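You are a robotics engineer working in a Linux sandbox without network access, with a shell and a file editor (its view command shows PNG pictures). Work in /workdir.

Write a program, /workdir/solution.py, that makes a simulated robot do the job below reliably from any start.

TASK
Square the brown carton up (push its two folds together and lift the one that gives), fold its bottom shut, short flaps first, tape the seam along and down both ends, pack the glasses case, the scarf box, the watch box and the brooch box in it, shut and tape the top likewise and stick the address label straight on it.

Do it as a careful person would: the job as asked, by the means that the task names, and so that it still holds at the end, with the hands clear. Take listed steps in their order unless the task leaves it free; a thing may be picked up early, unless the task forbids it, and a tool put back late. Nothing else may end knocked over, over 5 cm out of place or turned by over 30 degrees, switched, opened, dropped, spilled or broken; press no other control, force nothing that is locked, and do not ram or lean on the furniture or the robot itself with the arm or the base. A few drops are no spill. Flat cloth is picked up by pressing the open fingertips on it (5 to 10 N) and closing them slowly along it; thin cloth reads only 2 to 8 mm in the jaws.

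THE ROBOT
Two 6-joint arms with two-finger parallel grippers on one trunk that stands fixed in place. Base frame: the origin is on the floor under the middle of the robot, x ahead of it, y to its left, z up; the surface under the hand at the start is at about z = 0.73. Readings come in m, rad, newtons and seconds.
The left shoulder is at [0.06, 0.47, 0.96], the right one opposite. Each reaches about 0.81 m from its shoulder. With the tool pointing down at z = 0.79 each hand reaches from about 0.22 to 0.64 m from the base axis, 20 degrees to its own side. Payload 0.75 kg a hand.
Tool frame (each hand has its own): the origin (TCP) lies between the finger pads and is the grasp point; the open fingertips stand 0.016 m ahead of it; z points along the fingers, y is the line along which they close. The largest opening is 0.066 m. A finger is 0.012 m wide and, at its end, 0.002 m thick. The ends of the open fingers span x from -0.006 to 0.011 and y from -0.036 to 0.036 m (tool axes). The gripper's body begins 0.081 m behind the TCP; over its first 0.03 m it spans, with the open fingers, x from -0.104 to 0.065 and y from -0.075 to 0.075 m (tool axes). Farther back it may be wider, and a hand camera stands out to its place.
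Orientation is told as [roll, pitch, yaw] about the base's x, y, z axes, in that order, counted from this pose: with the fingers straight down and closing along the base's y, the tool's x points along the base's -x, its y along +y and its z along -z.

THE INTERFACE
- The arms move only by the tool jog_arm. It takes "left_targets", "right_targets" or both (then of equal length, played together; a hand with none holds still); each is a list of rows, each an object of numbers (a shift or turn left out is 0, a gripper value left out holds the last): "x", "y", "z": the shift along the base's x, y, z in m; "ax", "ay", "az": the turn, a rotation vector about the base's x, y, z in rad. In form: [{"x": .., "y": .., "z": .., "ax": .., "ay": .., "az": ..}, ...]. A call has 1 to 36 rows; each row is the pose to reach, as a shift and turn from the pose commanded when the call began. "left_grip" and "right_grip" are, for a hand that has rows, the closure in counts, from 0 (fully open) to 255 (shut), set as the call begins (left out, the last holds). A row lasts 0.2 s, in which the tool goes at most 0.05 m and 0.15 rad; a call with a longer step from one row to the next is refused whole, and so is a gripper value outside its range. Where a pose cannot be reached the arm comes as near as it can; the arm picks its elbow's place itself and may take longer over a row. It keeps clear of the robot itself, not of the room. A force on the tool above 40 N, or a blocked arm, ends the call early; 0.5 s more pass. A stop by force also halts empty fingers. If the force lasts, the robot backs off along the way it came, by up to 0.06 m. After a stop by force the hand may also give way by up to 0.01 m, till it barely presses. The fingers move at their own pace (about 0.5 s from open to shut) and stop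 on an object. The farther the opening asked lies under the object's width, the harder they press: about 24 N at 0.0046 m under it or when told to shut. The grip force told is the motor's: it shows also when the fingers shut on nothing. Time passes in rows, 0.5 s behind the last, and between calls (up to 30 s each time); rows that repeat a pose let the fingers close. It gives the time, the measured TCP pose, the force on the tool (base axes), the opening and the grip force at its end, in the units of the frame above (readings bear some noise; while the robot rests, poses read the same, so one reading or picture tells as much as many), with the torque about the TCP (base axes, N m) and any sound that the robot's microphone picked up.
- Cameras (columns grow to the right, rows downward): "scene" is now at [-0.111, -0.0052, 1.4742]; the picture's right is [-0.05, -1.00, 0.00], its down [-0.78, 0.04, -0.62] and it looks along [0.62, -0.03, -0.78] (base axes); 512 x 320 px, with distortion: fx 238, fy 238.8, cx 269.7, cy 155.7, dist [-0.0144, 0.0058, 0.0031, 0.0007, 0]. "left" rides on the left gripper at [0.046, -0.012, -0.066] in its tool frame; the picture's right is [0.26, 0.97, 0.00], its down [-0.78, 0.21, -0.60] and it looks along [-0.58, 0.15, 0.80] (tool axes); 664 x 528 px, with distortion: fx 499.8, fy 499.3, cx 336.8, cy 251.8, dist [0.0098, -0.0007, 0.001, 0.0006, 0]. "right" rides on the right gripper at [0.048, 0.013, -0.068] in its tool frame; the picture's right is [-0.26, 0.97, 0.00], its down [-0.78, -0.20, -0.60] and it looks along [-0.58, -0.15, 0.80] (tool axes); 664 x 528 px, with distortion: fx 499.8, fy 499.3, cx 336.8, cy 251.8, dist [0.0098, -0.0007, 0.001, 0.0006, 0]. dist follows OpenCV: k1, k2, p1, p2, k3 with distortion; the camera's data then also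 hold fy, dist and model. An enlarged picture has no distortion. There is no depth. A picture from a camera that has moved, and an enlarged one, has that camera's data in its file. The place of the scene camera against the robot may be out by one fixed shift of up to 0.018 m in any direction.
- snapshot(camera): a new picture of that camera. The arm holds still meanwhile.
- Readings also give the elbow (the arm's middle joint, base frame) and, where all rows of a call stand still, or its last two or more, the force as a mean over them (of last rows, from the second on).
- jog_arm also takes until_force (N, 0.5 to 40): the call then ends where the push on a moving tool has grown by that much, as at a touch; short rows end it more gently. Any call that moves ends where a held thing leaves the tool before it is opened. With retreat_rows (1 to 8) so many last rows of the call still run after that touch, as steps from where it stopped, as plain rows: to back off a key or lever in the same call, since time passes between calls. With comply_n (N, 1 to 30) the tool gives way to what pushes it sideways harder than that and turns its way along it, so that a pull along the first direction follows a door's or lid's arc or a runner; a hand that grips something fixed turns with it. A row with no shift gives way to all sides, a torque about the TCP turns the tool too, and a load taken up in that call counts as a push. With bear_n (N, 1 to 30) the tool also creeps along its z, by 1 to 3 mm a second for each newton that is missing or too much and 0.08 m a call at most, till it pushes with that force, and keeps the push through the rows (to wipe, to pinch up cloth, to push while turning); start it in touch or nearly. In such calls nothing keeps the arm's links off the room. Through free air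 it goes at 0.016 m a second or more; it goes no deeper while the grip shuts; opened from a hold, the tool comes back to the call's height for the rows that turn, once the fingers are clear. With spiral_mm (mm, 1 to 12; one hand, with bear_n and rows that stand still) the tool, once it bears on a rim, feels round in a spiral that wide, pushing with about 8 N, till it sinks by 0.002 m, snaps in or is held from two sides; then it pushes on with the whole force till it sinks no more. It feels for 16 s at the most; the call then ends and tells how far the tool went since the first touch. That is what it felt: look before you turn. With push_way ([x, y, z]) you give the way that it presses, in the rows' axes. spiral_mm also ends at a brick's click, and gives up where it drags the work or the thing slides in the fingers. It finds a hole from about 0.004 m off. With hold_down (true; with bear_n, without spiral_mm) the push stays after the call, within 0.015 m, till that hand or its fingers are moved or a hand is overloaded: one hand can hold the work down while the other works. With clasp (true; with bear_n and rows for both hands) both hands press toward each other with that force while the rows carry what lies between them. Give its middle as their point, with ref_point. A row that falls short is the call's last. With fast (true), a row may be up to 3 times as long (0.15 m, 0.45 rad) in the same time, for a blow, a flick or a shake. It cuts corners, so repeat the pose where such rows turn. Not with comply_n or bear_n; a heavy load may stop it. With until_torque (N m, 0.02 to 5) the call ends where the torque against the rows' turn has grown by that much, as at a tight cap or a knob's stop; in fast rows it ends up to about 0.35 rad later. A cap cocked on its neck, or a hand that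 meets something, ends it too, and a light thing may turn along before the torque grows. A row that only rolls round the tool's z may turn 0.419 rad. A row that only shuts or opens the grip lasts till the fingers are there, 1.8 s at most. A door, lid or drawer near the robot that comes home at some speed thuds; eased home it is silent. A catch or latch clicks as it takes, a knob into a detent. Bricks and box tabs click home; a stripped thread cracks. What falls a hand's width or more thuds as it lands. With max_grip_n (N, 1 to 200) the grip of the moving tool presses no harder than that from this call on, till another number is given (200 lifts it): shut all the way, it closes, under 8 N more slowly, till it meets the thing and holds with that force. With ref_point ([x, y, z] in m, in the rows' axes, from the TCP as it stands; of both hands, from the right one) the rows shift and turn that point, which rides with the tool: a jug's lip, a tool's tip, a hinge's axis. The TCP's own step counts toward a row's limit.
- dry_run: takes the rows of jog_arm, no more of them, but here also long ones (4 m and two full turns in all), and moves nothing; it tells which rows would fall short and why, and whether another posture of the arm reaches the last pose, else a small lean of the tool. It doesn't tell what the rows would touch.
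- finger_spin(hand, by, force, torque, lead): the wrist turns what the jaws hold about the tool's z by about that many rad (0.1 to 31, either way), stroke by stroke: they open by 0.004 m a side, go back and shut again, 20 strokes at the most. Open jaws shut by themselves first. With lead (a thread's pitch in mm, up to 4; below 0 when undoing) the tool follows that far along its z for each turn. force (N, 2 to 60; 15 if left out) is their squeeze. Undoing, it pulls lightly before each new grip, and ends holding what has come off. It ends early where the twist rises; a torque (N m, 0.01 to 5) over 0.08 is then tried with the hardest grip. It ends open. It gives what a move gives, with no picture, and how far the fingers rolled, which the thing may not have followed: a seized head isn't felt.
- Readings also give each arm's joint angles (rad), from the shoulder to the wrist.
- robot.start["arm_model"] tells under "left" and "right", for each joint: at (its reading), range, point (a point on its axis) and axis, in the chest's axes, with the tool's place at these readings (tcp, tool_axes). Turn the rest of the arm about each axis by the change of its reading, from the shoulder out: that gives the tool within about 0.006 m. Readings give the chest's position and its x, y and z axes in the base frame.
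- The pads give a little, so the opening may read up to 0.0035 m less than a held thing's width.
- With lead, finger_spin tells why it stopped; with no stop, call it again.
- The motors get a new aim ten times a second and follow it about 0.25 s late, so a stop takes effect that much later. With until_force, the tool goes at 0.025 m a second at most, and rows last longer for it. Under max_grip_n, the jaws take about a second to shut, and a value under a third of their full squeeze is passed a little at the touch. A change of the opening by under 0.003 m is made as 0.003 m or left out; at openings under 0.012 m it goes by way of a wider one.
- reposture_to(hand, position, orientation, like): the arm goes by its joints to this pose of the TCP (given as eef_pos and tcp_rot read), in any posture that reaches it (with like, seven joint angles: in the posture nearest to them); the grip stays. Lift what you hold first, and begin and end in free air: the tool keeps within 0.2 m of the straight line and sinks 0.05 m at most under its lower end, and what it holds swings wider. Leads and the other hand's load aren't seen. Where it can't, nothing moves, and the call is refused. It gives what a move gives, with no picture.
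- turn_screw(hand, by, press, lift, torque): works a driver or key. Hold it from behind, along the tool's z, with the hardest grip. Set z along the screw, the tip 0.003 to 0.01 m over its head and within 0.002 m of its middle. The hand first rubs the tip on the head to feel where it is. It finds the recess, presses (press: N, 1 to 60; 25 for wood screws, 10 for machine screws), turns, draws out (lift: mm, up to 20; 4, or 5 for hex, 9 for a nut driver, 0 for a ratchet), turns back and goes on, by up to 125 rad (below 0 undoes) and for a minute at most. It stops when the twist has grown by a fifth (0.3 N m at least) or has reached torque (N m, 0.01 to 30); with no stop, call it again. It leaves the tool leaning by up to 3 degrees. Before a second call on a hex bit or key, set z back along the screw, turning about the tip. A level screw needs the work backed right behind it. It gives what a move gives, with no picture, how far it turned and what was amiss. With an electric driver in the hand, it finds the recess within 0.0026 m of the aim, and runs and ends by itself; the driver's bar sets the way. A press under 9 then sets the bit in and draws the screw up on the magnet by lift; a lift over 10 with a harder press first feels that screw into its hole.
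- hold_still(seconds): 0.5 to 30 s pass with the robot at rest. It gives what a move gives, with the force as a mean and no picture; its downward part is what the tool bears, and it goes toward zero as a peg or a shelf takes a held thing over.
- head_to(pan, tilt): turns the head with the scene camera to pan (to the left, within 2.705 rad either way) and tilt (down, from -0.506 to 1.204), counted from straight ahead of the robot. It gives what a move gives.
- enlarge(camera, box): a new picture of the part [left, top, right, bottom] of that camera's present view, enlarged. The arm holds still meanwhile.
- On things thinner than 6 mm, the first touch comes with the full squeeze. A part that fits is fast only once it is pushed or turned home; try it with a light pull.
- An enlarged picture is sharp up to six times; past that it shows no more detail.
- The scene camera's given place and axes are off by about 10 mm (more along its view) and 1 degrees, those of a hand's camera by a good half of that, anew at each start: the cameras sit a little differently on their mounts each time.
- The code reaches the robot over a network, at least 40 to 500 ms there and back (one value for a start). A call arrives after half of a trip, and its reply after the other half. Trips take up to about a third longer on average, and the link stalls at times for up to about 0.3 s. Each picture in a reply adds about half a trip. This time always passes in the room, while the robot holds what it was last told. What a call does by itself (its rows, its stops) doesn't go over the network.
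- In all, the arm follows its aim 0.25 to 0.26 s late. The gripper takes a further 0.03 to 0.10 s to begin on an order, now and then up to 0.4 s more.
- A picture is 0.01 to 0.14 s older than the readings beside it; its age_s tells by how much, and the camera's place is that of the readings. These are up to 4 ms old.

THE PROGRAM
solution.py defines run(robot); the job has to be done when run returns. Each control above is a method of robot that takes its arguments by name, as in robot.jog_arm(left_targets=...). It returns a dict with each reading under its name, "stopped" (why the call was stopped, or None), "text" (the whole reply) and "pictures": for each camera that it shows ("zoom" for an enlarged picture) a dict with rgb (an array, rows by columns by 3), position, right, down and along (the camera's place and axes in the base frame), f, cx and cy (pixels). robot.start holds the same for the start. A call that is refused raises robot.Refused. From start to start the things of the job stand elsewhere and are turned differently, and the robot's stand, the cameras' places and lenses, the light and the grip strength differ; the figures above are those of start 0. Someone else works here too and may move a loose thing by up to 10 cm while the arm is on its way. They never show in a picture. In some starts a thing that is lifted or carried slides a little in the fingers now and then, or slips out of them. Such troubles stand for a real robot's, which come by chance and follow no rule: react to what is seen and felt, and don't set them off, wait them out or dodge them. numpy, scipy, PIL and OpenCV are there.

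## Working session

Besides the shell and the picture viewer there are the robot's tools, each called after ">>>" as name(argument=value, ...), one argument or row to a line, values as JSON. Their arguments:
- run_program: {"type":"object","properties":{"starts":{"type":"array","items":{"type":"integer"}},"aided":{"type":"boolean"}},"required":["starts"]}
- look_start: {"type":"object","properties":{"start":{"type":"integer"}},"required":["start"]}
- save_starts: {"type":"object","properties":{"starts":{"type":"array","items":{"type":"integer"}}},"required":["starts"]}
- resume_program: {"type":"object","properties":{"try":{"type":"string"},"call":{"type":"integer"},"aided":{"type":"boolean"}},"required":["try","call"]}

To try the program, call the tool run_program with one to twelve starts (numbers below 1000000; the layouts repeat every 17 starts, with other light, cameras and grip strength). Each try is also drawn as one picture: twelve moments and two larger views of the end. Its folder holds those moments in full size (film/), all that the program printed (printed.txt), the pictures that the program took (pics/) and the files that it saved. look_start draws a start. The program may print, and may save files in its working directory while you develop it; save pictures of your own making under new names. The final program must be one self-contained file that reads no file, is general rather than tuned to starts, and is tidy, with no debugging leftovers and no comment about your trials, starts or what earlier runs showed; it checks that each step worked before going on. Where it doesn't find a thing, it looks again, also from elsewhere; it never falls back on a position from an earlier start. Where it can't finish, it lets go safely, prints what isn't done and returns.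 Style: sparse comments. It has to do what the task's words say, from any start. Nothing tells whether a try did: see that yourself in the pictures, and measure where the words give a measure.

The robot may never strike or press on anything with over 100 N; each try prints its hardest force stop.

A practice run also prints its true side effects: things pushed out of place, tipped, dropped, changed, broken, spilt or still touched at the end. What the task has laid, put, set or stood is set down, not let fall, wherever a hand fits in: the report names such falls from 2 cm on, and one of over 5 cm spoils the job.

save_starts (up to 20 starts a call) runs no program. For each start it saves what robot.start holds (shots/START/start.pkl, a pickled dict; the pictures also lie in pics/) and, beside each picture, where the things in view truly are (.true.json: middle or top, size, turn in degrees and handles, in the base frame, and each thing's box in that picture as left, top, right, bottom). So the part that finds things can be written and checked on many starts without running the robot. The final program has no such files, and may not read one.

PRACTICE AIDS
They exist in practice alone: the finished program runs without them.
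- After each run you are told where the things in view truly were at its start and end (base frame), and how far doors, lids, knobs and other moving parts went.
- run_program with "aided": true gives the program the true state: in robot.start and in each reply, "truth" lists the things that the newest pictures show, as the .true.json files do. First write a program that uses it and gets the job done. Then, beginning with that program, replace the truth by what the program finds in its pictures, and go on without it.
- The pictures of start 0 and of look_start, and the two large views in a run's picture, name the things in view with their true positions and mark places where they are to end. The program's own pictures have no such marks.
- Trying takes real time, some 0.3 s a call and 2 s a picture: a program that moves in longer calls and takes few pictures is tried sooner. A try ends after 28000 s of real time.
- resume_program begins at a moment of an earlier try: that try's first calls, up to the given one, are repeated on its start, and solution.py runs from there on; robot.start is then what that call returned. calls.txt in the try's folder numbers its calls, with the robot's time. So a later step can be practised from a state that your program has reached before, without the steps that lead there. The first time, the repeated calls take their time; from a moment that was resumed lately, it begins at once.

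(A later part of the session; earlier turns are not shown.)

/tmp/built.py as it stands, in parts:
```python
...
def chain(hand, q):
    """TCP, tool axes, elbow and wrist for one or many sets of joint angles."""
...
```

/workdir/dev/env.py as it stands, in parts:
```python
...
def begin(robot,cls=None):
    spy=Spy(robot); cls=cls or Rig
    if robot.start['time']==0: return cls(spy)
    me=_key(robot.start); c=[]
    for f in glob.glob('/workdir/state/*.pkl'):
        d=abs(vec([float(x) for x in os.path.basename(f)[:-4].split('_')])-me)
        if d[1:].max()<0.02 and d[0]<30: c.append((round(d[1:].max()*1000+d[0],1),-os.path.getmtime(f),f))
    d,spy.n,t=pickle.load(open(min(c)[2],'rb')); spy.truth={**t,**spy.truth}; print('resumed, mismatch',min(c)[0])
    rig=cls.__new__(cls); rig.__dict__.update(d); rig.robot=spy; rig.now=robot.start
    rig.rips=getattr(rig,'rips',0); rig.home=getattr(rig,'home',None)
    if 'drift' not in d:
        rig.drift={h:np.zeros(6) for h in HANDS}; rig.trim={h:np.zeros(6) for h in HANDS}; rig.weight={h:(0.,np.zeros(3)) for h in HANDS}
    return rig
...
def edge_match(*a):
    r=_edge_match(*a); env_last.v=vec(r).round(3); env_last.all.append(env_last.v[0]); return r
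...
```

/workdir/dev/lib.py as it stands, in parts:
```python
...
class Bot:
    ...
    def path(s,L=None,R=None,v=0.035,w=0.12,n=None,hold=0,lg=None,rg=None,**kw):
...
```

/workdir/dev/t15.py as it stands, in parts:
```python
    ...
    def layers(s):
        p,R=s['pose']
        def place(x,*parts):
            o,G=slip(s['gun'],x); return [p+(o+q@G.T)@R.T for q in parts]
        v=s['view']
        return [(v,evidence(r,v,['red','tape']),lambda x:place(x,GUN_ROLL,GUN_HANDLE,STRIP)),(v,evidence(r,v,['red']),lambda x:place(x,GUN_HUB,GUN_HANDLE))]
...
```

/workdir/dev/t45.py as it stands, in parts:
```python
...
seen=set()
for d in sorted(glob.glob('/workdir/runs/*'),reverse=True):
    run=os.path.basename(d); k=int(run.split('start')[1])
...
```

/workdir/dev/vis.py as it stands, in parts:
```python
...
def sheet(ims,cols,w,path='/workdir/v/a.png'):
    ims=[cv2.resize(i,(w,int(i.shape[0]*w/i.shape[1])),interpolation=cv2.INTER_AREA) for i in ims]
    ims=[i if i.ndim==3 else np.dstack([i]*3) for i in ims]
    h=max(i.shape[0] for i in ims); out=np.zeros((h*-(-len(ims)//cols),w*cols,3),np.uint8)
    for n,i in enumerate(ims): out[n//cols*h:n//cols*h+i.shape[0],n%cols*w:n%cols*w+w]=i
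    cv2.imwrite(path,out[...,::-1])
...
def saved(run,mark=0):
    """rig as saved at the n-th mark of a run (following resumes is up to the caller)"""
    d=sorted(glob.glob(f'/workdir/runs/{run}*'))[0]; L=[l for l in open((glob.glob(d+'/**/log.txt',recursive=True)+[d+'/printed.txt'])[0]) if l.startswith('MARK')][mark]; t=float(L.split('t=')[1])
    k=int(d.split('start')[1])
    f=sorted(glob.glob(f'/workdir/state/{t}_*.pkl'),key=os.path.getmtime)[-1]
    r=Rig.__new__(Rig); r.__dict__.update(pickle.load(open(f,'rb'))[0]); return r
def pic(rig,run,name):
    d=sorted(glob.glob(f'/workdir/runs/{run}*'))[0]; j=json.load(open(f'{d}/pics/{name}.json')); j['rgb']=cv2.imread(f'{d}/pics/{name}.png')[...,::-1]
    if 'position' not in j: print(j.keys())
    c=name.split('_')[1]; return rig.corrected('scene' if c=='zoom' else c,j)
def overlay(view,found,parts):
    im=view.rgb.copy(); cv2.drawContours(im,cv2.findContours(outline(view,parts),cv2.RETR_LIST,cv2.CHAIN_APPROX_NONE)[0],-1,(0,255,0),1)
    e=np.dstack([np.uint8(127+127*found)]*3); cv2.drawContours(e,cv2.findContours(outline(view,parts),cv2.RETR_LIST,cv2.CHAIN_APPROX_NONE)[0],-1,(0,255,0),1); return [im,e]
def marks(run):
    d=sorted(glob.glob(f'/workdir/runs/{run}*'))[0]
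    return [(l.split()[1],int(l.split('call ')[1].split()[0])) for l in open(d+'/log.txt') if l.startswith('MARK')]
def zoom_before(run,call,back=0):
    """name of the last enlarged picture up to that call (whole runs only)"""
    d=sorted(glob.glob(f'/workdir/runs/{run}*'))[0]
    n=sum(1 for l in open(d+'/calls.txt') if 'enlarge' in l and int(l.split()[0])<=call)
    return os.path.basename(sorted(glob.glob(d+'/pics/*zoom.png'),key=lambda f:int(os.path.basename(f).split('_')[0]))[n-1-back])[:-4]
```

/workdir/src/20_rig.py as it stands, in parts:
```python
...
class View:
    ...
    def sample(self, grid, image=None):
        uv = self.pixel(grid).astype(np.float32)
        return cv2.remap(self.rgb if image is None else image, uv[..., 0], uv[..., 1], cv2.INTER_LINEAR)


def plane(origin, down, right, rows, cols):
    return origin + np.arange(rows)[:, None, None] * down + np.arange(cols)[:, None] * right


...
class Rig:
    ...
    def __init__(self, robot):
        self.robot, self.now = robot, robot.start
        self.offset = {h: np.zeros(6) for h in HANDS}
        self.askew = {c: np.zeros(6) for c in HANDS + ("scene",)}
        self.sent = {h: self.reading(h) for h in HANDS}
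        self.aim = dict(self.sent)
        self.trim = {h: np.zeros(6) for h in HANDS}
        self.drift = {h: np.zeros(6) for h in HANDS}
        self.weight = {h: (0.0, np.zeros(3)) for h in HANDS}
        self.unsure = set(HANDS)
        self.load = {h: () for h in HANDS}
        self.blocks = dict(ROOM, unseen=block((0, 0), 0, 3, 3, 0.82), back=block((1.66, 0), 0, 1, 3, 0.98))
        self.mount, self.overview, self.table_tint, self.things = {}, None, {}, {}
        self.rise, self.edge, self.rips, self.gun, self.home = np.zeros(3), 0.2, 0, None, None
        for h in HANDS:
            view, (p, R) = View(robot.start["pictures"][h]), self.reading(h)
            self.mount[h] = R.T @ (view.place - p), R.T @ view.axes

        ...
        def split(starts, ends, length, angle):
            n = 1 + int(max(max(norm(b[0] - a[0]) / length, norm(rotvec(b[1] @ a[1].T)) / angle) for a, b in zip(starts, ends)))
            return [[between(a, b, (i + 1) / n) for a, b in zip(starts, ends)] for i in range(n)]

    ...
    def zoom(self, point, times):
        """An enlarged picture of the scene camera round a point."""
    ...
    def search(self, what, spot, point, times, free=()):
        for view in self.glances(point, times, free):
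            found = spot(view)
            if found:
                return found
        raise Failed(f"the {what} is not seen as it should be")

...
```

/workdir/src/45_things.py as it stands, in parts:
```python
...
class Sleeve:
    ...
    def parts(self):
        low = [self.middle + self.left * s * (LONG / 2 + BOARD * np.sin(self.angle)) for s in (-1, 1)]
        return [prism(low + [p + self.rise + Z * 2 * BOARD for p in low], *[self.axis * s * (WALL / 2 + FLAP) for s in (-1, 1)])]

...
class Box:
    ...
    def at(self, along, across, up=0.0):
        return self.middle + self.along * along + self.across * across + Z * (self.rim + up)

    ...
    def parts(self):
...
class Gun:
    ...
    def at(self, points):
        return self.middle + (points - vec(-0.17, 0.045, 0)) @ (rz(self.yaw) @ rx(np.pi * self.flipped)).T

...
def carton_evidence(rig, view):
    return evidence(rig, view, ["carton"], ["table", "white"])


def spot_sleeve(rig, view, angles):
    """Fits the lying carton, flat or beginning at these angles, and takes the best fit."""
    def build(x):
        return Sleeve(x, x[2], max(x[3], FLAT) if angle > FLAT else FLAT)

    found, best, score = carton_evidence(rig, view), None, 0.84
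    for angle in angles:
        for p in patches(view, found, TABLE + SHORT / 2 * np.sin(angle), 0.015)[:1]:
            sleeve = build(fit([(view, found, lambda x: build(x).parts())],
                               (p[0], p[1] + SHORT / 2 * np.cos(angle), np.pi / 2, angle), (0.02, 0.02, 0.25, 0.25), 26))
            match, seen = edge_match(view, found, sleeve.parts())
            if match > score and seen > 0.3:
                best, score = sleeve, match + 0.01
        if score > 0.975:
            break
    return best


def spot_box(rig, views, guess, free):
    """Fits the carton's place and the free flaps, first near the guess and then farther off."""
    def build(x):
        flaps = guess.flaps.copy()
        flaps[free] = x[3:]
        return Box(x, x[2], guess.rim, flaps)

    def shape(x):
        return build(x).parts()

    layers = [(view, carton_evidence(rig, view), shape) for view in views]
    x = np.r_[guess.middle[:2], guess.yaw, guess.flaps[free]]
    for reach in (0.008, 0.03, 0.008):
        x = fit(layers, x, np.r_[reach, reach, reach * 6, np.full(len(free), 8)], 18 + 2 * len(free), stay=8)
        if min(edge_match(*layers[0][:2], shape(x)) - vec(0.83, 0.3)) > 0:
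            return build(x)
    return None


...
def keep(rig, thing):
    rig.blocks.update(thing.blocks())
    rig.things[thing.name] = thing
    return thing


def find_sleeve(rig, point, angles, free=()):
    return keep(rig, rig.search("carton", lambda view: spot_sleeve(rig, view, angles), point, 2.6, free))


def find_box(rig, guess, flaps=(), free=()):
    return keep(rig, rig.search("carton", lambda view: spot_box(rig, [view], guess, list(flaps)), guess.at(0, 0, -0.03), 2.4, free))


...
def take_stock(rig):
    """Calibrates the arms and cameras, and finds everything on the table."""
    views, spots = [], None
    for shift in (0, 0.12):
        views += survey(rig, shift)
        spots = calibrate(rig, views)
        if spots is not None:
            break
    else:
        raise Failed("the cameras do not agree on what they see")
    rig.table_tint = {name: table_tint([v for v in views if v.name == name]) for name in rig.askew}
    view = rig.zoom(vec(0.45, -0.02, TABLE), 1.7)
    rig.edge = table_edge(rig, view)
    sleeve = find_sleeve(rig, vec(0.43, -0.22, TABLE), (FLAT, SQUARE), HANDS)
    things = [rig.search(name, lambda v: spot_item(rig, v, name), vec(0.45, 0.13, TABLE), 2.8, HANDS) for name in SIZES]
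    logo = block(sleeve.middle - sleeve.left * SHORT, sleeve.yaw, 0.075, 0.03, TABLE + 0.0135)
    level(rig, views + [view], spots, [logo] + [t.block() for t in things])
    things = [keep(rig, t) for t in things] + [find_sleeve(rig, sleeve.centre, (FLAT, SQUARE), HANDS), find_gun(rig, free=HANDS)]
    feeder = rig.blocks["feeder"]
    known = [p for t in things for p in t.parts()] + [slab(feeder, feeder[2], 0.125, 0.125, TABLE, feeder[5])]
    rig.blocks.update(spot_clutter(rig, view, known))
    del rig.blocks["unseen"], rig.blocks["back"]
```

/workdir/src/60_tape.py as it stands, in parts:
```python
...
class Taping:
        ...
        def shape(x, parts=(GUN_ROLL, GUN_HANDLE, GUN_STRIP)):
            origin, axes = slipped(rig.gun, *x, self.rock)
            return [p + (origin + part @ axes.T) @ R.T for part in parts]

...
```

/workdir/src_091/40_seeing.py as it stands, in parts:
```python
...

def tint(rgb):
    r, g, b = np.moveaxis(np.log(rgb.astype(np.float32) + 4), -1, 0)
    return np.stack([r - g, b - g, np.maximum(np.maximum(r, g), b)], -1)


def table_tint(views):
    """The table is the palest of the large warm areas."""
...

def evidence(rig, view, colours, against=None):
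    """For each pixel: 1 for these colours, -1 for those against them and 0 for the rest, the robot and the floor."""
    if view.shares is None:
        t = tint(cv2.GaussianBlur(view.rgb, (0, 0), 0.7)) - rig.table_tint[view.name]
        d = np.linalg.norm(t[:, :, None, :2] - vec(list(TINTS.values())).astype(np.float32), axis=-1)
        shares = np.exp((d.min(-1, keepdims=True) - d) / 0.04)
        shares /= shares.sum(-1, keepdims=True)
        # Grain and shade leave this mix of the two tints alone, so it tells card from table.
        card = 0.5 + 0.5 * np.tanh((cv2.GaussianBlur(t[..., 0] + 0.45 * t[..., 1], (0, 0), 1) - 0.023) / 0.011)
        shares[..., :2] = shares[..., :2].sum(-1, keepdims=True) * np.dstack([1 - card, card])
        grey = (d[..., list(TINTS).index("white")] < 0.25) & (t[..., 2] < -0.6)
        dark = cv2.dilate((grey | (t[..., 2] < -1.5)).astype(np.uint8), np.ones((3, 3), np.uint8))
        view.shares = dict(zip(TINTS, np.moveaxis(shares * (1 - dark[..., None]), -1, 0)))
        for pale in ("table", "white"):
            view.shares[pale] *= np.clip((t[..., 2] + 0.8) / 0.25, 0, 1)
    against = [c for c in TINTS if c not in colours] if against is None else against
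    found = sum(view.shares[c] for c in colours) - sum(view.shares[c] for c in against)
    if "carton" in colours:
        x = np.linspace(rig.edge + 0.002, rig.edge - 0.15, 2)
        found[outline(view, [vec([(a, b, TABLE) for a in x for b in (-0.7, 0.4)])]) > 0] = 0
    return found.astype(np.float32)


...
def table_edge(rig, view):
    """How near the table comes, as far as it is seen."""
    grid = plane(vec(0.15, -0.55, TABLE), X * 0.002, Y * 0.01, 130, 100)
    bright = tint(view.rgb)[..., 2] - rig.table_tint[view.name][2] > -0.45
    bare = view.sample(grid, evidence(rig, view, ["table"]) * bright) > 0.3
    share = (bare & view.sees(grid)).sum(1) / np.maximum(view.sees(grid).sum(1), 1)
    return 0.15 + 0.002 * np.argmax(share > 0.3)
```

```bash
cd /workdir && python - <<'E'
import re
p='src/40_seeing.py'; s=open(p).read()
s=s.replace('''def evidence(rig, view, colours, against=None):''','''def card_mix(rig, view):
    """The mix of the two tints that grain and shade change least, so that it tells card from table."""
    t = tint(cv2.GaussianBlur(view.rgb, (0, 0), 0.7)) - rig.table_tint[view.name]
    return cv2.GaussianBlur(t[..., 0] + 0.45 * t[..., 1], (0, 0), 1).astype(np.float32)


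def card_contrast(rig, view):
    """The mix of the flat carton, which is the only large thing of its colour."""
    mix = view.sample(plane(vec(0.3, -0.42, TABLE), X * 0.004, Y * 0.004, 70, 100), card_mix(rig, view))
    return np.clip(np.median(np.r_[0.05, mix[(mix > 0.03) & (mix < 0.1)]]), 0.04, 0.075)


def evidence(rig, view, colours, against=None):''')
s=s.replace('''        # Grain and shade leave this mix of the two tints alone, so it tells card from table.
        card = 0.5 + 0.5 * np.tanh((cv2.GaussianBlur(t[..., 0] + 0.45 * t[..., 1], (0, 0), 1) - 0.023) / 0.011)
''','''        card = 0.5 + 0.5 * np.tanh((card_mix(rig, view) - (KA * rig.contrast - KB)) / (0.2 * rig.contrast))
''')
s=s.replace('''def tint(rgb):''','''KA, KB = 0.6, 0.002


def tint(rgb):''',1)
open(p,'w').write(s)
p='src/45_things.py'; s=open(p).read()
s=s.replace('''    rig.edge = table_edge(rig, view)
''','''    rig.contrast = card_contrast(rig, view)
    rig.edge = table_edge(rig, view)
''')
open(p,'w').write(s)
p='src/20_rig.py'; s=open(p).read()
s=s.replace('''self.rise, self.edge, self.rips, self.gun, self.home = np.zeros(3), 0.2, 0, None, None''','''self.rise, self.edge, self.contrast, self.rips, self.gun, self.home = np.zeros(3), 0.2, 0.05, 0, None, None''')
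open(p,'w').write(s)
p='dev/env.py'; s=open(p).read()
s=s.replace("rig.rips=getattr(rig,'rips',0);","rig.rips=getattr(rig,'rips',0); rig.contrast=getattr(rig,'contrast',0.046);")
open(p,'w').write(s)
p='dev/vis.py'; s=open(p).read()
s=s.replace("r.__dict__.update(pickle.load(open(f,'rb'))[0]); return r","r.contrast=0.046; r.__dict__.update(pickle.load(open(f,'rb'))[0]); return r")
open(p,'w').write(s)
E
cat > dev/t46.py <<'E'
from vis import *
import sys,env
seen=set(); rows=[]
for d in sorted(glob.glob('/workdir/runs/*'),reverse=True):
    run=os.path.basename(d); k=int(run.split('start')[1])
    if k in seen or not os.path.exists(d+'/log.txt') or run<'091': continue
    m=marks(run)
    if not m or not m[0][0].startswith('0:'): continue
    seen.add(k); r0=saved(run,0)
    zs=sorted(glob.glob(d+'/pics/*zoom.png'),key=lambda f:int(os.path.basename(f).split('_')[0]))
    c=card_contrast(r0,pic(r0,run,os.path.basename(zs[2])[:-4])); out=[]
    for i,(name,call) in enumerate(m):
        if name.split(':')[0] not in('0','1','2','3','6','7'): continue
        try:
            r=saved(run,i); r.contrast=c; best=None; parts=r.things['carton'].parts()
            for back in range(3):
                env.KA,env.KB=0.6,0.002
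                v=pic(r,run,zoom_before(run,call,back)); s=edge_match(v,carton_evidence(r,v),parts)
                if best is None or s[0]*min(s[1],.6)>best[0]: best=(s[0]*min(s[1],.6),v,s)
        except Exception as e: continue
        v=best[1]; row=[]
        for env.KA,env.KB in ((0,-.023),(.5,0),(.6,.002),(.7,.006),(.75,.004)):
            v.shares=None; row.append(edge_match(v,carton_evidence(r,v),parts)[0])
        if max(row)>0.85: rows.append([k,int(name[0]),c*1000]+row)
rows=vec(rows); print(len(rows),rows[:,3:].mean(0),rows[:,3:].min(0))
print(rows[(rows[:,3:].min(1)<0.9)])
print({int(k):int(c) for k,_,c in rows[:,:3]})
E
python dev/t46.py
```

```text
148 [0.95  0.951 0.951 0.95  0.944] [0.841 0.846 0.852 0.852 0.829]
[[35.     1.    55.446  0.92   0.91   0.9    0.895  0.873]
 [35.     2.    55.446  0.891  0.893  0.893  0.893  0.892]
 [35.     7.    55.446  0.95   0.943  0.931  0.924  0.893]
 [33.     2.    44.37   0.892  0.892  0.893  0.893  0.893]
 [32.     2.    49.944  0.893  0.892  0.891  0.89   0.886]
 [28.     2.    48.433  0.9    0.901  0.9    0.899  0.89 ]
 [27.     1.    66.944  0.841  0.891  0.901  0.904  0.901]
 [26.     2.    50.321  0.895  0.895  0.895  0.894  0.891]
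 [24.     1.    40.     0.878  0.874  0.878  0.878  0.874]
 [24.     2.    40.     0.855  0.846  0.852  0.852  0.861]
 [20.     2.    50.     0.855  0.854  0.853  0.852  0.848]
 [19.     3.    51.142  0.912  0.91   0.907  0.905  0.899]
 [16.     2.    71.655  0.884  0.902  0.899  0.894  0.883]
 [15.     1.    64.79   0.866  0.881  0.877  0.871  0.855]
 [15.     2.    64.79   0.853  0.864  0.858  0.852  0.829]
 [15.     3.    64.79   0.886  0.9    0.893  0.884  0.857]
 [ 9.     2.    51.168  0.886  0.884  0.881  0.88   0.875]
 [ 9.     3.    51.168  0.908  0.907  0.904  0.903  0.899]
 [ 8.     2.    50.261  0.89   0.89   0.889  0.888  0.885]
 [ 7.     2.    45.877  0.9    0.899  0.911  0.913  0.92 ]
 [ 6.     2.    54.597  0.877  0.878  0.876  0.874  0.866]
 [ 4.     1.    63.026  0.993  0.979  0.957  0.937  0.869]
 [ 4.     2.    63.026  0.893  0.889  0.884  0.88   0.871]
 [ 4.     7.    63.026  0.968  0.961  0.944  0.93   0.889]]
{35: 55, 34: 50, 33: 44, 32: 49, 31: 42, 30: 41, 29: 46, 28: 48, 27: 66, 26: 50, 25: 68, 24: 40, 23: 40, 22: 49, 21: 43, 20: 50, 19: 51, 18: 45, 16: 71, 15: 64, 14: 50, 13: 40, 12: 52, 9: 51, 8: 50, 7: 45, 6: 54, 5: 42, 4: 63, 3: 40, 11: 41, 10: 41, 1: 49, 0: 41}
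```

```bash
cd /workdir && python - <<'E'
p='src/40_seeing.py'; s=open(p).read()
s=s.replace('KA, KB = 0.6, 0.002\n\n\n','').replace("np.tanh((card_mix(rig, view) - (KA * rig.contrast - KB)) / (0.2 * rig.contrast))","np.tanh((card_mix(rig, view) / rig.contrast - 0.54) / 0.2)")
open(p,'w').write(s)
E
cat > dev/t47.py <<'E'
from vis import *
ims=[]
for k,st in ((15,'2'),(20,'2'),(24,'2'),(24,'1'),(6,'2'),(27,'1')):
  for d in sorted(glob.glob(f'/workdir/runs/*_start{k}'),reverse=True):
    run=os.path.basename(d)
    if not os.path.exists(d+'/log.txt'): continue
    m=marks(run)
    if not m or not m[0][0].startswith('0:'): continue
    r0=saved(run,0); zs=sorted(glob.glob(d+'/pics/*zoom.png'),key=lambda f:int(os.path.basename(f).split('_')[0]))
    c=card_contrast(r0,pic(r0,run,os.path.basename(zs[2])[:-4]))
    i=[j for j,x in enumerate(m) if x[0].startswith(st+':')][0]; r=saved(run,i); r.contrast=c
    v=pic(r,run,zoom_before(run,m[i][1])); f=carton_evidence(r,v); parts=r.things['carton'].parts(); print(run,edge_match(v,f,parts)); ims+=overlay(v,f,parts); break
sheet(ims,4,420)
E
python dev/t47.py
```

```text
105_start15 (np.float64(0.8616108119002774), np.float64(0.7914926366503776))
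105_start20 (np.float64(0.8520074834602835), np.float64(0.8898819272455801))
110_start24 (np.float64(0.8509935811582829), np.float64(0.8548493984633925))
110_start24 (np.float64(0.8771743028455213), np.float64(0.6706755053976668))
104_start6 (np.float64(0.8766552026871861), np.float64(0.8405655734585105))
110_start27 (np.float64(0.8918514298772935), np.float64(0.5948449318917248))
```

View /workdir/v/a.png

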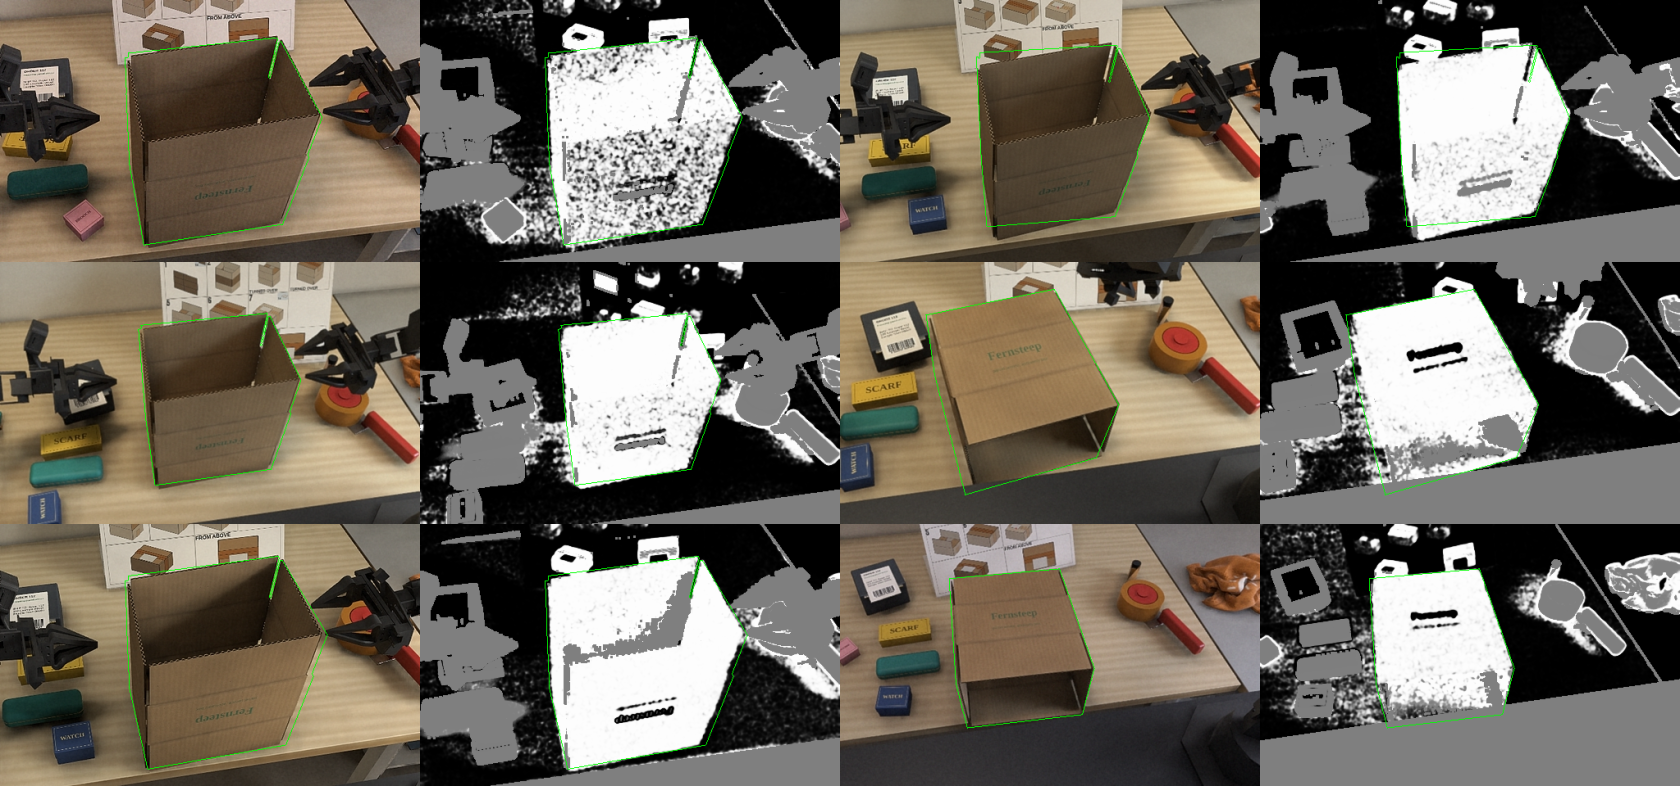

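```bash
cd /workdir && python - <<'E'
p='src/45_things.py'; s=open(p).read()
s=s.replace('''def spot_sleeve(rig, view, angles):''','''def spot_sleeve(rig, view, angles, demand=(0.84, 0.3)):''')
s=s.replace("found, best, score = carton_evidence(rig, view), None, 0.84","found, best, score = carton_evidence(rig, view), None, demand[0]")
s=s.replace("if match > score and seen > 0.3:","if match > score and seen > demand[1]:")
s=s.replace('''def spot_box(rig, views, guess, free):''','''def spot_box(rig, view, guess, free, demand=(0.84, 0.3)):''')
s=s.replace('''    layers = [(view, carton_evidence(rig, view), shape) for view in views]
    x = np.r_[guess.middle[:2], guess.yaw, guess.flaps[free]]''','''    found, x = carton_evidence(rig, view), np.r_[guess.middle[:2], guess.yaw, guess.flaps[free]]''')
s=s.replace("x = fit(layers, x, np.r_[reach, reach, reach * 6,","x = fit([(view, found, shape)], x, np.r_[reach, reach, reach * 6,")
s=s.replace("if min(edge_match(*layers[0][:2], shape(x)) - vec(0.83, 0.3)) > 0:","if min(edge_match(view, found, shape(x)) - vec(demand)) > 0:")
s=s.replace('''def find_sleeve(rig, point, angles, free=()):
    return keep(rig, rig.search("carton", lambda view: spot_sleeve(rig, view, angles), point, 2.6, free))


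def find_box(rig, guess, flaps=(), free=()):
    return keep(rig, rig.search("carton", lambda view: spot_box(rig, [view], guess, list(flaps)), guess.at(0, 0, -0.03), 2.4, free))
''','''def find_carton(rig, spot, point, times, free):
    """A carton that is out of square or half hidden fits less well, so each further look asks a little less."""
    demands = itertools.chain([(0.84, 0.3), (0.81, 0.3 if free else 0.18)], itertools.repeat((0.78, 0.25)))
    return keep(rig, rig.search("carton", lambda view: spot(view, next(demands)), point, times, free))


def find_sleeve(rig, point, angles, free=()):
    return find_carton(rig, lambda view, demand: spot_sleeve(rig, view, angles, demand), point, 2.6, free)


def find_box(rig, guess, flaps=(), free=()):
    return find_carton(rig, lambda view, demand: spot_box(rig, view, guess, list(flaps), demand), guess.at(0, 0, -0.03), 2.4, free)
''')
open(p,'w').write(s)
E
grep -n "spot_box\|spot_sleeve" src/*.py; cat src/60_tape.py
```

```text
src/45_things.py:149:def spot_sleeve(rig, view, angles, demand=(0.84, 0.3)):
src/45_things.py:167:def spot_box(rig, view, guess, free, demand=(0.84, 0.3)):
src/45_things.py:289:    return find_carton(rig, lambda view, demand: spot_sleeve(rig, view, angles, demand), point, 2.6, free)
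src/45_things.py:293:    return find_carton(rig, lambda view, demand: spot_box(rig, view, guess, list(flaps), demand), guess.at(0, 0, -0.03), 2.4, free)


# Taping

GUN_GRIP, GUN_TAIL, GUN_MIDDLE = vec((-0.2, 0.037, -0.0115), (-0.24, 0.037, 0), (-0.12, 0.05, 0))
GUN_WEIGHT, GUN_IN_HAND = 3.0, (ry(rad(-42)) @ DOWN @ rz(np.pi)).T @ rx(rad(-8.5))
GUN_EDGE = np.linspace((-0.17, 0.0465, 0.019), (-0.226, 0.0485, 0.019), 100)
GUN_BALLS = vec((0, 0, 0, 0.03), (-0.05, 0.02, 0, 0.03), (-0.106, 0.061, 0, 0.06), (-0.2, 0.037, 0, 0.022), (-0.28, 0.037, 0, 0.022))
UPRIGHT, STEEP = 86, 75
END, TOP, DEPTH = LONG / 2 + BOARD + ROLLER, BOARD + ROLLER, 0.058


def hold_gun(rig, origin, axes):
    rig.gun = origin, axes
    rig.load["right"] = [np.c_[origin + GUN_BALLS[:, :3] @ axes.T, GUN_BALLS[:, 3]]]
    rig.weight["right"] = GUN_WEIGHT, origin + axes @ GUN_MIDDLE


def slipped(hold, droop=0.0, aside=0.0, rock=0.0):
    """The gun's origin and axes in the hand after it has turned about the grip and slid."""
    origin, axes = hold
    turned = axes @ turn(vec(0, droop, rock))
    return origin + axes @ (GUN_GRIP + Z * aside) - turned @ GUN_GRIP, turned


def spot_rock(view, pose):
    """The handle rocks between the jaws. The hand's own camera sees its edge, and so by how much the nose is up."""
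    steps = cv2.Sobel(cv2.GaussianBlur(np.sqrt(view.rgb.astype(np.float32)), (0, 0), 1.5), cv2.CV_32F, 1, 0)
    rocks, sides = [a.ravel() for a in np.meshgrid(rad(np.arange(-10, 12, 0.25)), np.arange(-0.006, 0.006, 0.0001))]
    edges = (GUN_EDGE - GUN_GRIP) @ rz(-rocks) + sides[:, None, None] * Y
    worth = view.sample(pose[0] + edges @ (pose[1] @ GUN_IN_HAND).T, np.minimum(np.linalg.norm(steps, axis=2), 4)).mean(1)
    spot_rock.last = worth.max(), sides[worth.argmax()], view.pixel(pose[0] + edges[worth.argmax()] @ (pose[1] @ GUN_IN_HAND).T)  #dev
    return rocks[worth > worth.max() - 0.1].mean() if worth.max() > 2 else None


def gun_arc(gun, grip, angles, skew):
    """The hand on the gun's handle while this is raised about the nose, and then lifted off."""
    nose = gun.at(X * 0.005) * (1, 1, 0) + Z * TABLE
    points = [nose + turn(heading(gun.yaw + np.pi / 2) * rad(a)) @ (gun.at(grip) - nose) for a in angles]
    return [(p, rz(gun.yaw + rad(skew) + np.pi) @ DOWN) for p in points + [points[-1] + Z * 0.04]]


def gun_way(gun):
    return roomiest("right", [gun_arc(gun, GUN_GRIP, (0, 7, 15, 25, 35, 45), skew) for skew in (0, -4, 4, -8, 8)], 0.12)


def handy(gun):
    return not gun.flipped and min(slack("right", pose) for pose in gun_way(gun)) > -0.02


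def homeward(gun, home):
    """Ways to raise the gun by its tail until it hangs, and to lay it down at home. The leaning hand decides to which side."""
    options = []
    for pull, skew in itertools.product((0, 0.5, 1), (0, 180)):
        up = gun_arc(gun, GUN_TAIL, range(0, 76, 15), skew)
        up = [tip_at(p + (up[0][0] - p) * (pull, pull, 0) - Z * 0.004, R) for p, R in up]
        down = [tip_at(p - Z * 0.002, turn(heading(home.yaw - np.pi / 2) * rad(lean)) @ R) for (p, R), lean in
                zip(gun_arc(home, GUN_TAIL, range(0, 76, 15), skew + 180 * gun.flipped), (0, 0, 0, 10, 20, 32, 32))]
        options.append((up, down[::-1]))
    return max(options, key=lambda ways: min(0.15, *[slack("right", pose) for pose in ways[0] + ways[1]]))


def grasp_handle(rig, pose):
    rig.line("right", (pose[0] + Z * 0.035, pose[1]), speed=0.02)
    rig.settle("right")
    rig.line("right", pose, speed=0.01)
    if abs(rig.grip("right", 0, rest=6, max_grip_n=12) - 0.021) > 0.006:
        raise Failed("the jaws are not on the handle")


def bring_gun_home(rig, gun):
    up, down = homeward(gun, rig.home)
    grasp_handle(rig, up[0])
    rig.weight["right"] = GUN_WEIGHT, np.zeros(3)
    rig.line("right", *up[1:], speed=0.012)
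    rig.load["right"] = [vec((0, 0, 0.13, 0.08), (0, 0, 0.22, 0.05))]
    rig.note("hanging")
    rig.go("right", down[0], pace=0.5)
    rig.note("hanging")
    rig.load["right"], rig.weight["right"] = (), (GUN_WEIGHT / 2, np.zeros(3))
    rig.line("right", *down[1:], speed=0.01, rest=1)
    rig.weight["right"] = 0.0, np.zeros(3)
    rig.grip("right", 0.05, max_grip_n=200)
    rig.shift("right", Z * 0.08, speed=0.02)
    keep(rig, rig.home)


def fetch_gun(rig):
    """In a light grip the gun's nose stays down as the handle is raised, until the handle rests against the gripper's body."""
    def hover(gun):
        p, R = gun_way(gun)[0] if handy(gun) or not rig.home else homeward(gun, rig.home)[0][0]
        rig.go("right", (p + Z * 0.09, R), grip=0.055)

    def find(gun):
        return keep(rig, rig.search("tape gun", lambda view: spot_gun(rig, view, gun) or spot_flipped_gun(rig, view), gun.middle, 3.2, ["right"]))

    def take(way):
        grasp_handle(rig, way[0])
        rig.weight["right"] = GUN_WEIGHT / 2, np.zeros(3)
        rig.line("right", *way[1:-1], (way[-2][0] + Z * 0.008, way[-2][1]), speed=0.012)
        rig.grip("right", 0, rest=6, max_grip_n=200)
        hold_gun(rig, *slipped((GUN_IN_HAND @ -GUN_GRIP, GUN_IN_HAND), aside=0.009))
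        rig.line("right", way[-1], speed=0.02)
        if not holding(rig, "right"):
            raise Failed("the tape gun has left the hand")

    for _ in range(5):
        gun = approach(rig.things["tape gun"], hover, find)
        rig.home = rig.home or gun
        try:
            if handy(gun):
                return take(gun_way(gun))
            bring_gun_home(rig, gun)
        except Failed as trouble:
            print("Taking the tape gun again:", trouble)
            rig.gun = None
            rig.withdraw("right")
    raise Failed("the tape gun cannot be taken")


def put_gun_back(rig):
    """Sets the sunken nose down first and lays the handle down round it."""
    way = gun_way(keep(rig, rig.home))[::-1]
    rig.go("right", way[0], pace=0.6)
    rig.line("right", way[1], speed=0.01)
    rig.weight["right"] = 0.0, np.zeros(3)
    rig.line("right", *way[2:], speed=0.01, rest=1, max_grip_n=12)
    rig.grip("right", 0.05, max_grip_n=200)
    rig.load["right"], rig.gun = (), None
    rig.shift("right", Z * 0.08, speed=0.02)


def beside_seam(box, up=0.0, press=0.0):
    """The open left hand with both fingertips on the left flap, out of the gun's way."""
    way = unit(box.along * 0.3 - box.across)
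    point = box.at(-0.005, 0.062, BOARD + 0.004 + up)
    return pressing("left", tip_at(point, facing(slanted(way, 50), way)), -Z * press, point)


class Taping:
    """Rolls tape up the far end, along the seam and down the near end. The left hand holds the flaps until the tape does."""

    def __init__(self, rig, astride):
        self.rig, self.box, self.astride = rig, rig.things["carton"].near_yaw(0), astride
        self.aside, self.force, self.rock, self.lean = 0.0, 1.0, 0.0, 0.0

    def pose(self, along, up, pitch=STEEP, ahead=0.0, press=0.0):
        """The roller on the seam's line and the gun's nose down by pitch."""
        box = self.box
        push = (box.along * ahead - Z * press) * self.force
        gun = facing(self.lean * Z - box.across, box.along * np.cos(rad(pitch)) - Z * np.sin(rad(pitch)))
        origin, axes = slipped(self.rig.gun, rock=self.rock)
        point, R = box.at(along, self.aside, up), gun @ axes.T
        return pressing("right", (point - R @ origin, R), push, point)

    def roll(self, *steps, speed=0.006, **options):
        self.rig.line("right", *[self.pose(*s) for s in steps], speed=speed, swing=0.06, **options)

    def where(self):
        p, R = self.rig.pose("right")
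        return (p + R @ slipped(self.rig.gun, rock=self.rock)[0] - self.box.at(0, 0)) @ rz(self.box.yaw)

    def see_gun(self, spread):
        """Fits how the gun sits in the hand. Neither the tape on the carton nor the roll's card core tells anything."""
        def shape(x, parts=(GUN_ROLL, GUN_HANDLE, GUN_STRIP)):
            origin, axes = slipped(rig.gun, *x, self.rock)
            return [p + (origin + part @ axes.T) @ R.T for part in parts]

        rig, box = self.rig, self.box
        if not holding(rig, "right"):
            raise Failed("the tape gun has left the hand")
        p, R = rig.pose("right")
        view = rig.zoom(shape((0, 0))[0].mean(0), 3.6)
        strip = outline(view, [slab(box.middle, box.yaw, LONG + 0.012, 0.052, box.rim - 0.05, box.rim + BOARD)])
        found = evidence(rig, view, ["red", "tape"]) - strip * evidence(rig, view, ["tape"], [])
        for reach in (1, 3):
            x = fit([(view, found, shape)], np.zeros(2), vec(spread) * reach, stay=60)
            match, seen = edge_match(view, found * (1 - outline(view, shape(x, [GUN_CORE]))), shape(x, [GUN_ROLL]))
            print(f"   hold {np.degrees(x[0]):.1f} {x[1] * 1000:.1f} match {match:.2f} {seen:.2f}", end="")  #dev
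            if match > 0.72 and seen > 0.15 and abs(x).max() < 0.3:
                hold_gun(rig, *slipped(rig.gun, *x))
                return True
        return False

    def look(self):
        """The gun hides the carton's far end, so only a shift across the seam is believed."""
        box = find_box(self.rig, self.box)
        self.box = keep(self.rig, Box(box.at((self.box.middle - box.middle) @ box.along, 0), box.yaw, box.rim, box.flaps))
        self.see_gun((0.025, 0.0003))
        gshow(self)

    def see_rock(self):
        """Tells whether the gun has rocked since the last look."""
        before, seen = self.rock, spot_rock(self.rig.look("right"), self.rig.pose("right"))
        self.rock = before if seen is None else seen
        print(f"   r {np.degrees(self.rock):.1f}/{spot_rock.last[0]:.1f}", end="")  #dev
        return abs(self.rock - before) > rad(1.5)

    def arrive(self):
        for along in (0.12, 0.09, 0.06):
            self.rig.go("right", self.pose(along, 0.09), pace=0.6)
            self.see_rock()
            if self.see_gun((0.06, 0.007)):
                gshow(self, "arrived")
                return
        raise Failed("the tape gun is not seen in the hand")

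    def come_to(self, *steps):
        """Brings the roller through free air to a place just off the carton."""
        self.roll(*steps, speed=0.012, rest=1)
        self.see_rock()
        self.roll(steps[-1])
        self.rig.settle("right")
        gshow(self, "pre")

    def correct(self, error):
        """The roller is so far, in the carton's axes, from where it was thought to be."""
        origin, axes = self.rig.gun
        hold_gun(self.rig, origin + rz(self.box.yaw) @ error @ self.rig.pose("right")[1], axes)

    def bear(self, along, up, pitch, ahead, press):
        """Presses the roller on the carton, and learns from where it comes to rest how far it is from the hand."""
        out, sunk = unit((-ahead, 0, press)), 0.0
        for _ in range(10):
            self.roll((along, up, pitch, ahead, press), rest=1)
            rocked = self.see_rock()
            miss = np.clip((self.where() - (along, 0, up)) @ out, -0.005, 0.01)
            self.correct(-out * miss)
            sunk -= miss
            print(f"   give {miss * 1000:.1f}", end="")  #dev
            if sunk > 0.022:
                break
            if abs(miss) < 0.002 and not rocked:
                return
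            if rocked and ahead > 0:
                self.roll((along - 0.002, self.where()[2], pitch), (along - 0.002, up, pitch))
        raise Failed("the roller does not come to bear on the carton")

    def bear_on_line(self, along, up=TOP, pitch=STEEP, ahead=0, press=5):
        """The roller is eased and set right if it has run off the seam's line."""
        self.bear(along, up, pitch, ahead, press)
        self.look()
        if abs(self.where()[1] - self.aside) > 0.004:
            self.roll((along, up, pitch), (along - 0.003 * np.sign(ahead), up + 0.003 * np.sign(press), pitch), rest=1)
            self.rig.settle("right")
            self.roll((along, up, pitch))
            self.bear(along, up, pitch, ahead, press)
            gshow(self, "righted")

    def far_end(self):
        self.come_to((END + 0.018, 0.04, UPRIGHT), (END + 0.018, -DEPTH, UPRIGHT))
        self.bear_on_line(END, -DEPTH, UPRIGHT, -3.5, 0)
        self.bear(END, -0.032, UPRIGHT - 2, -3.5, 0)
        self.roll((END, -0.004, UPRIGHT - 4, -3.5), speed=0.005, rest=1)
        gshow(self, "up")
        self.roll((END + 0.004, 0.002), (END, TOP + 0.018), speed=0.01)

    def make_way(self):
        rig, box = self.rig, self.box
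        if self.astride:
            rig.line("left", on_seam(box, HOLD), on_seam(box, HOLD - 0.01, 0.02, 0.03), on_seam(box, HOLD - 0.03, 0.1, 0.05), speed=0.02)
        elif norm(rig.aim["left"][0] - beside_seam(box)[0]) < 0.1:
            rig.line("left", (rig.pose("left")[0] + Z * 0.03, rig.pose("left")[1]), speed=0.015)
        self.astride = False
        rig.go("left", beside_seam(box, 0.04), grip=FULL)
        rig.settle("left")
        rig.line("left", beside_seam(box), beside_seam(box, 0, 9), speed=0.01)

    def seam(self):
        """Tells whether it got to the end."""
        stops, rips = (0.105, 0.075, 0.03, -0.02, -0.075, -0.125), self.rig.rips
        self.come_to((stops[0], TOP + 0.018))
        for here, there in zip(stops, stops[1:]):
            self.bear_on_line(here)
            if self.astride and there < 0:
                if self.rig.rips == rips:
                    self.roll((here, TOP), (here, TOP + 0.08))
                    return False
                self.make_way()
            self.roll((there, TOP, STEEP, 0, 5))
        return True

    def near_end(self):
        """The jaws bear the push best if the gun lies as flat as the robot's platform allows, and leans against the gripper."""
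        pitch = 20 if self.box.rim > LOW_RIM else 33
        self.roll((-END + 0.004, TOP - 0.002, STEEP, 0, 2), (-END - 0.016, 0.014))
        self.rig.settle("right")
        self.look()
        mark(self.rig, "off")
        self.lean = 0.15
        self.come_to((-END - 0.022, 0.012, pitch), (-END - 0.022, -0.01, pitch))
        self.correct(X * 0.005)
        for depth in (0.01, 0.034, DEPTH):
            self.bear(-END, -depth, pitch, 3.1, 0)
            gshow(self, "wall")
        self.roll((-END - 0.015, -DEPTH + 0.005, pitch), (-END - 0.03, 0.02, pitch), (-END - 0.035, 0.06, 45), speed=0.012)

    def strip(self, far, top, near):
        self.rock, self.lean = 0.0, 0.0
        self.arrive()
        if far:
            self.far_end()
        if top and not self.seam():
            return
        if near and not top:
            self.come_to((0.05, 0.06), (-0.09, 0.06), (-0.09, TOP + 0.018))
            self.bear_on_line(-0.09)
        if near:
            self.near_end()
        else:
            self.rig.shift("right", Z * 0.08, speed=0.012)


def taped(view, middles, across):
    """Which of these spots on a wall show tape: it is redder than the card on either side."""
    redness = tint(view.rgb) @ np.float32((1, -1, 0))
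    strip, card = [view.sample(vec([[m + Z * a + across * b * s for a in (-0.004, 0, 0.004) for b in offsets for s in (-1, 1)]
                                    for m in middles]), redness) for offsets in ((0.002, 0.007, 0.012), (0.036, 0.04, 0.044))]
    print("   cells", (np.median(strip, 1) - np.median(card, 1)).round(2))  #dev
    return np.median(strip, 1) - np.median(card, 1) > 0.12


def seam_taped(rig, box):
    """Which stretches of the seam, from the near end on, show tape."""
    spots = [box.at(a, b, BOARD) for a in np.linspace(-0.108, 0.108, 10) for b in (-0.012, -0.006, 0.006, 0.012)]
    view = rig.zoom(box.at(-0.02, 0), 3.2)
    shares = view.sample(vec(spots).reshape(10, 4, 3), evidence(rig, view, ["tape"], ["carton", "table"])).mean(1)
    print("   cells", shares.round(1))  #dev
    return shares > 0.2


def end_taped(rig, box, end):
    """The far end is out of the scene camera's view, so the right hand goes and looks."""
    spots = [box.at(end * (LONG / 2 + BOARD), 0, -depth) for depth in (0.01, 0.03, 0.049)]
    if end < 0:
        view = rig.zoom(spots[1], 4)
    else:
        view = rig.peer("right", spots[1], [box.at(*at) for at in ((0.21, 0, 0.12), (0.19, -0.03, 0.14), (0.19, -0.08, 0.13), (0.17, -0.04, 0.15))])
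    if view: rig.walls = getattr(rig, "walls", []) + [view.sample(plane(box.at(end * (LONG / 2 + BOARD), .07, .015), -Z * .0005, -box.across * .0005, 200, 280))]; cv2.imwrite("walls.png", np.hstack(rig.walls)[..., ::-1])  #dev
    return taped(view, spots, box.across) if view else np.ones(3, bool)


def tape_seam(rig, astride):
    """Lays a strip, and more tape wherever a bare spot shows."""
    taping, far, top, near = Taping(rig, astride), *np.zeros((3, 3), bool)
    for taping.aside, taping.force in ((0, 1), (0, 1.15), (-0.006, 1.15), (0.006, 1.25)):
        if not taping.astride:
            taping.make_way()
        fetch_gun(rig)
        taping.box = find_box(rig, taping.box)
        mark(rig, "gun")
        taping.strip(not far.all(), not top.all(), not near.all())
        put_gun_back(rig)
        box = taping.box = find_box(rig, taping.box)
        far = far if far.all() else end_taped(rig, box, 1)
        top, near = seam_taped(rig, box) & (not taping.astride), end_taped(rig, box, -1)
        if far.all() and top.all() and near.all():
            break
    if not (far[:2].all() and top.all() and near[:2].all()):
        raise Failed("the tape does not cover the seam and both ends")
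    rig.line("left", beside_seam(box), beside_seam(box, 0.05))
    rig.home = None
```

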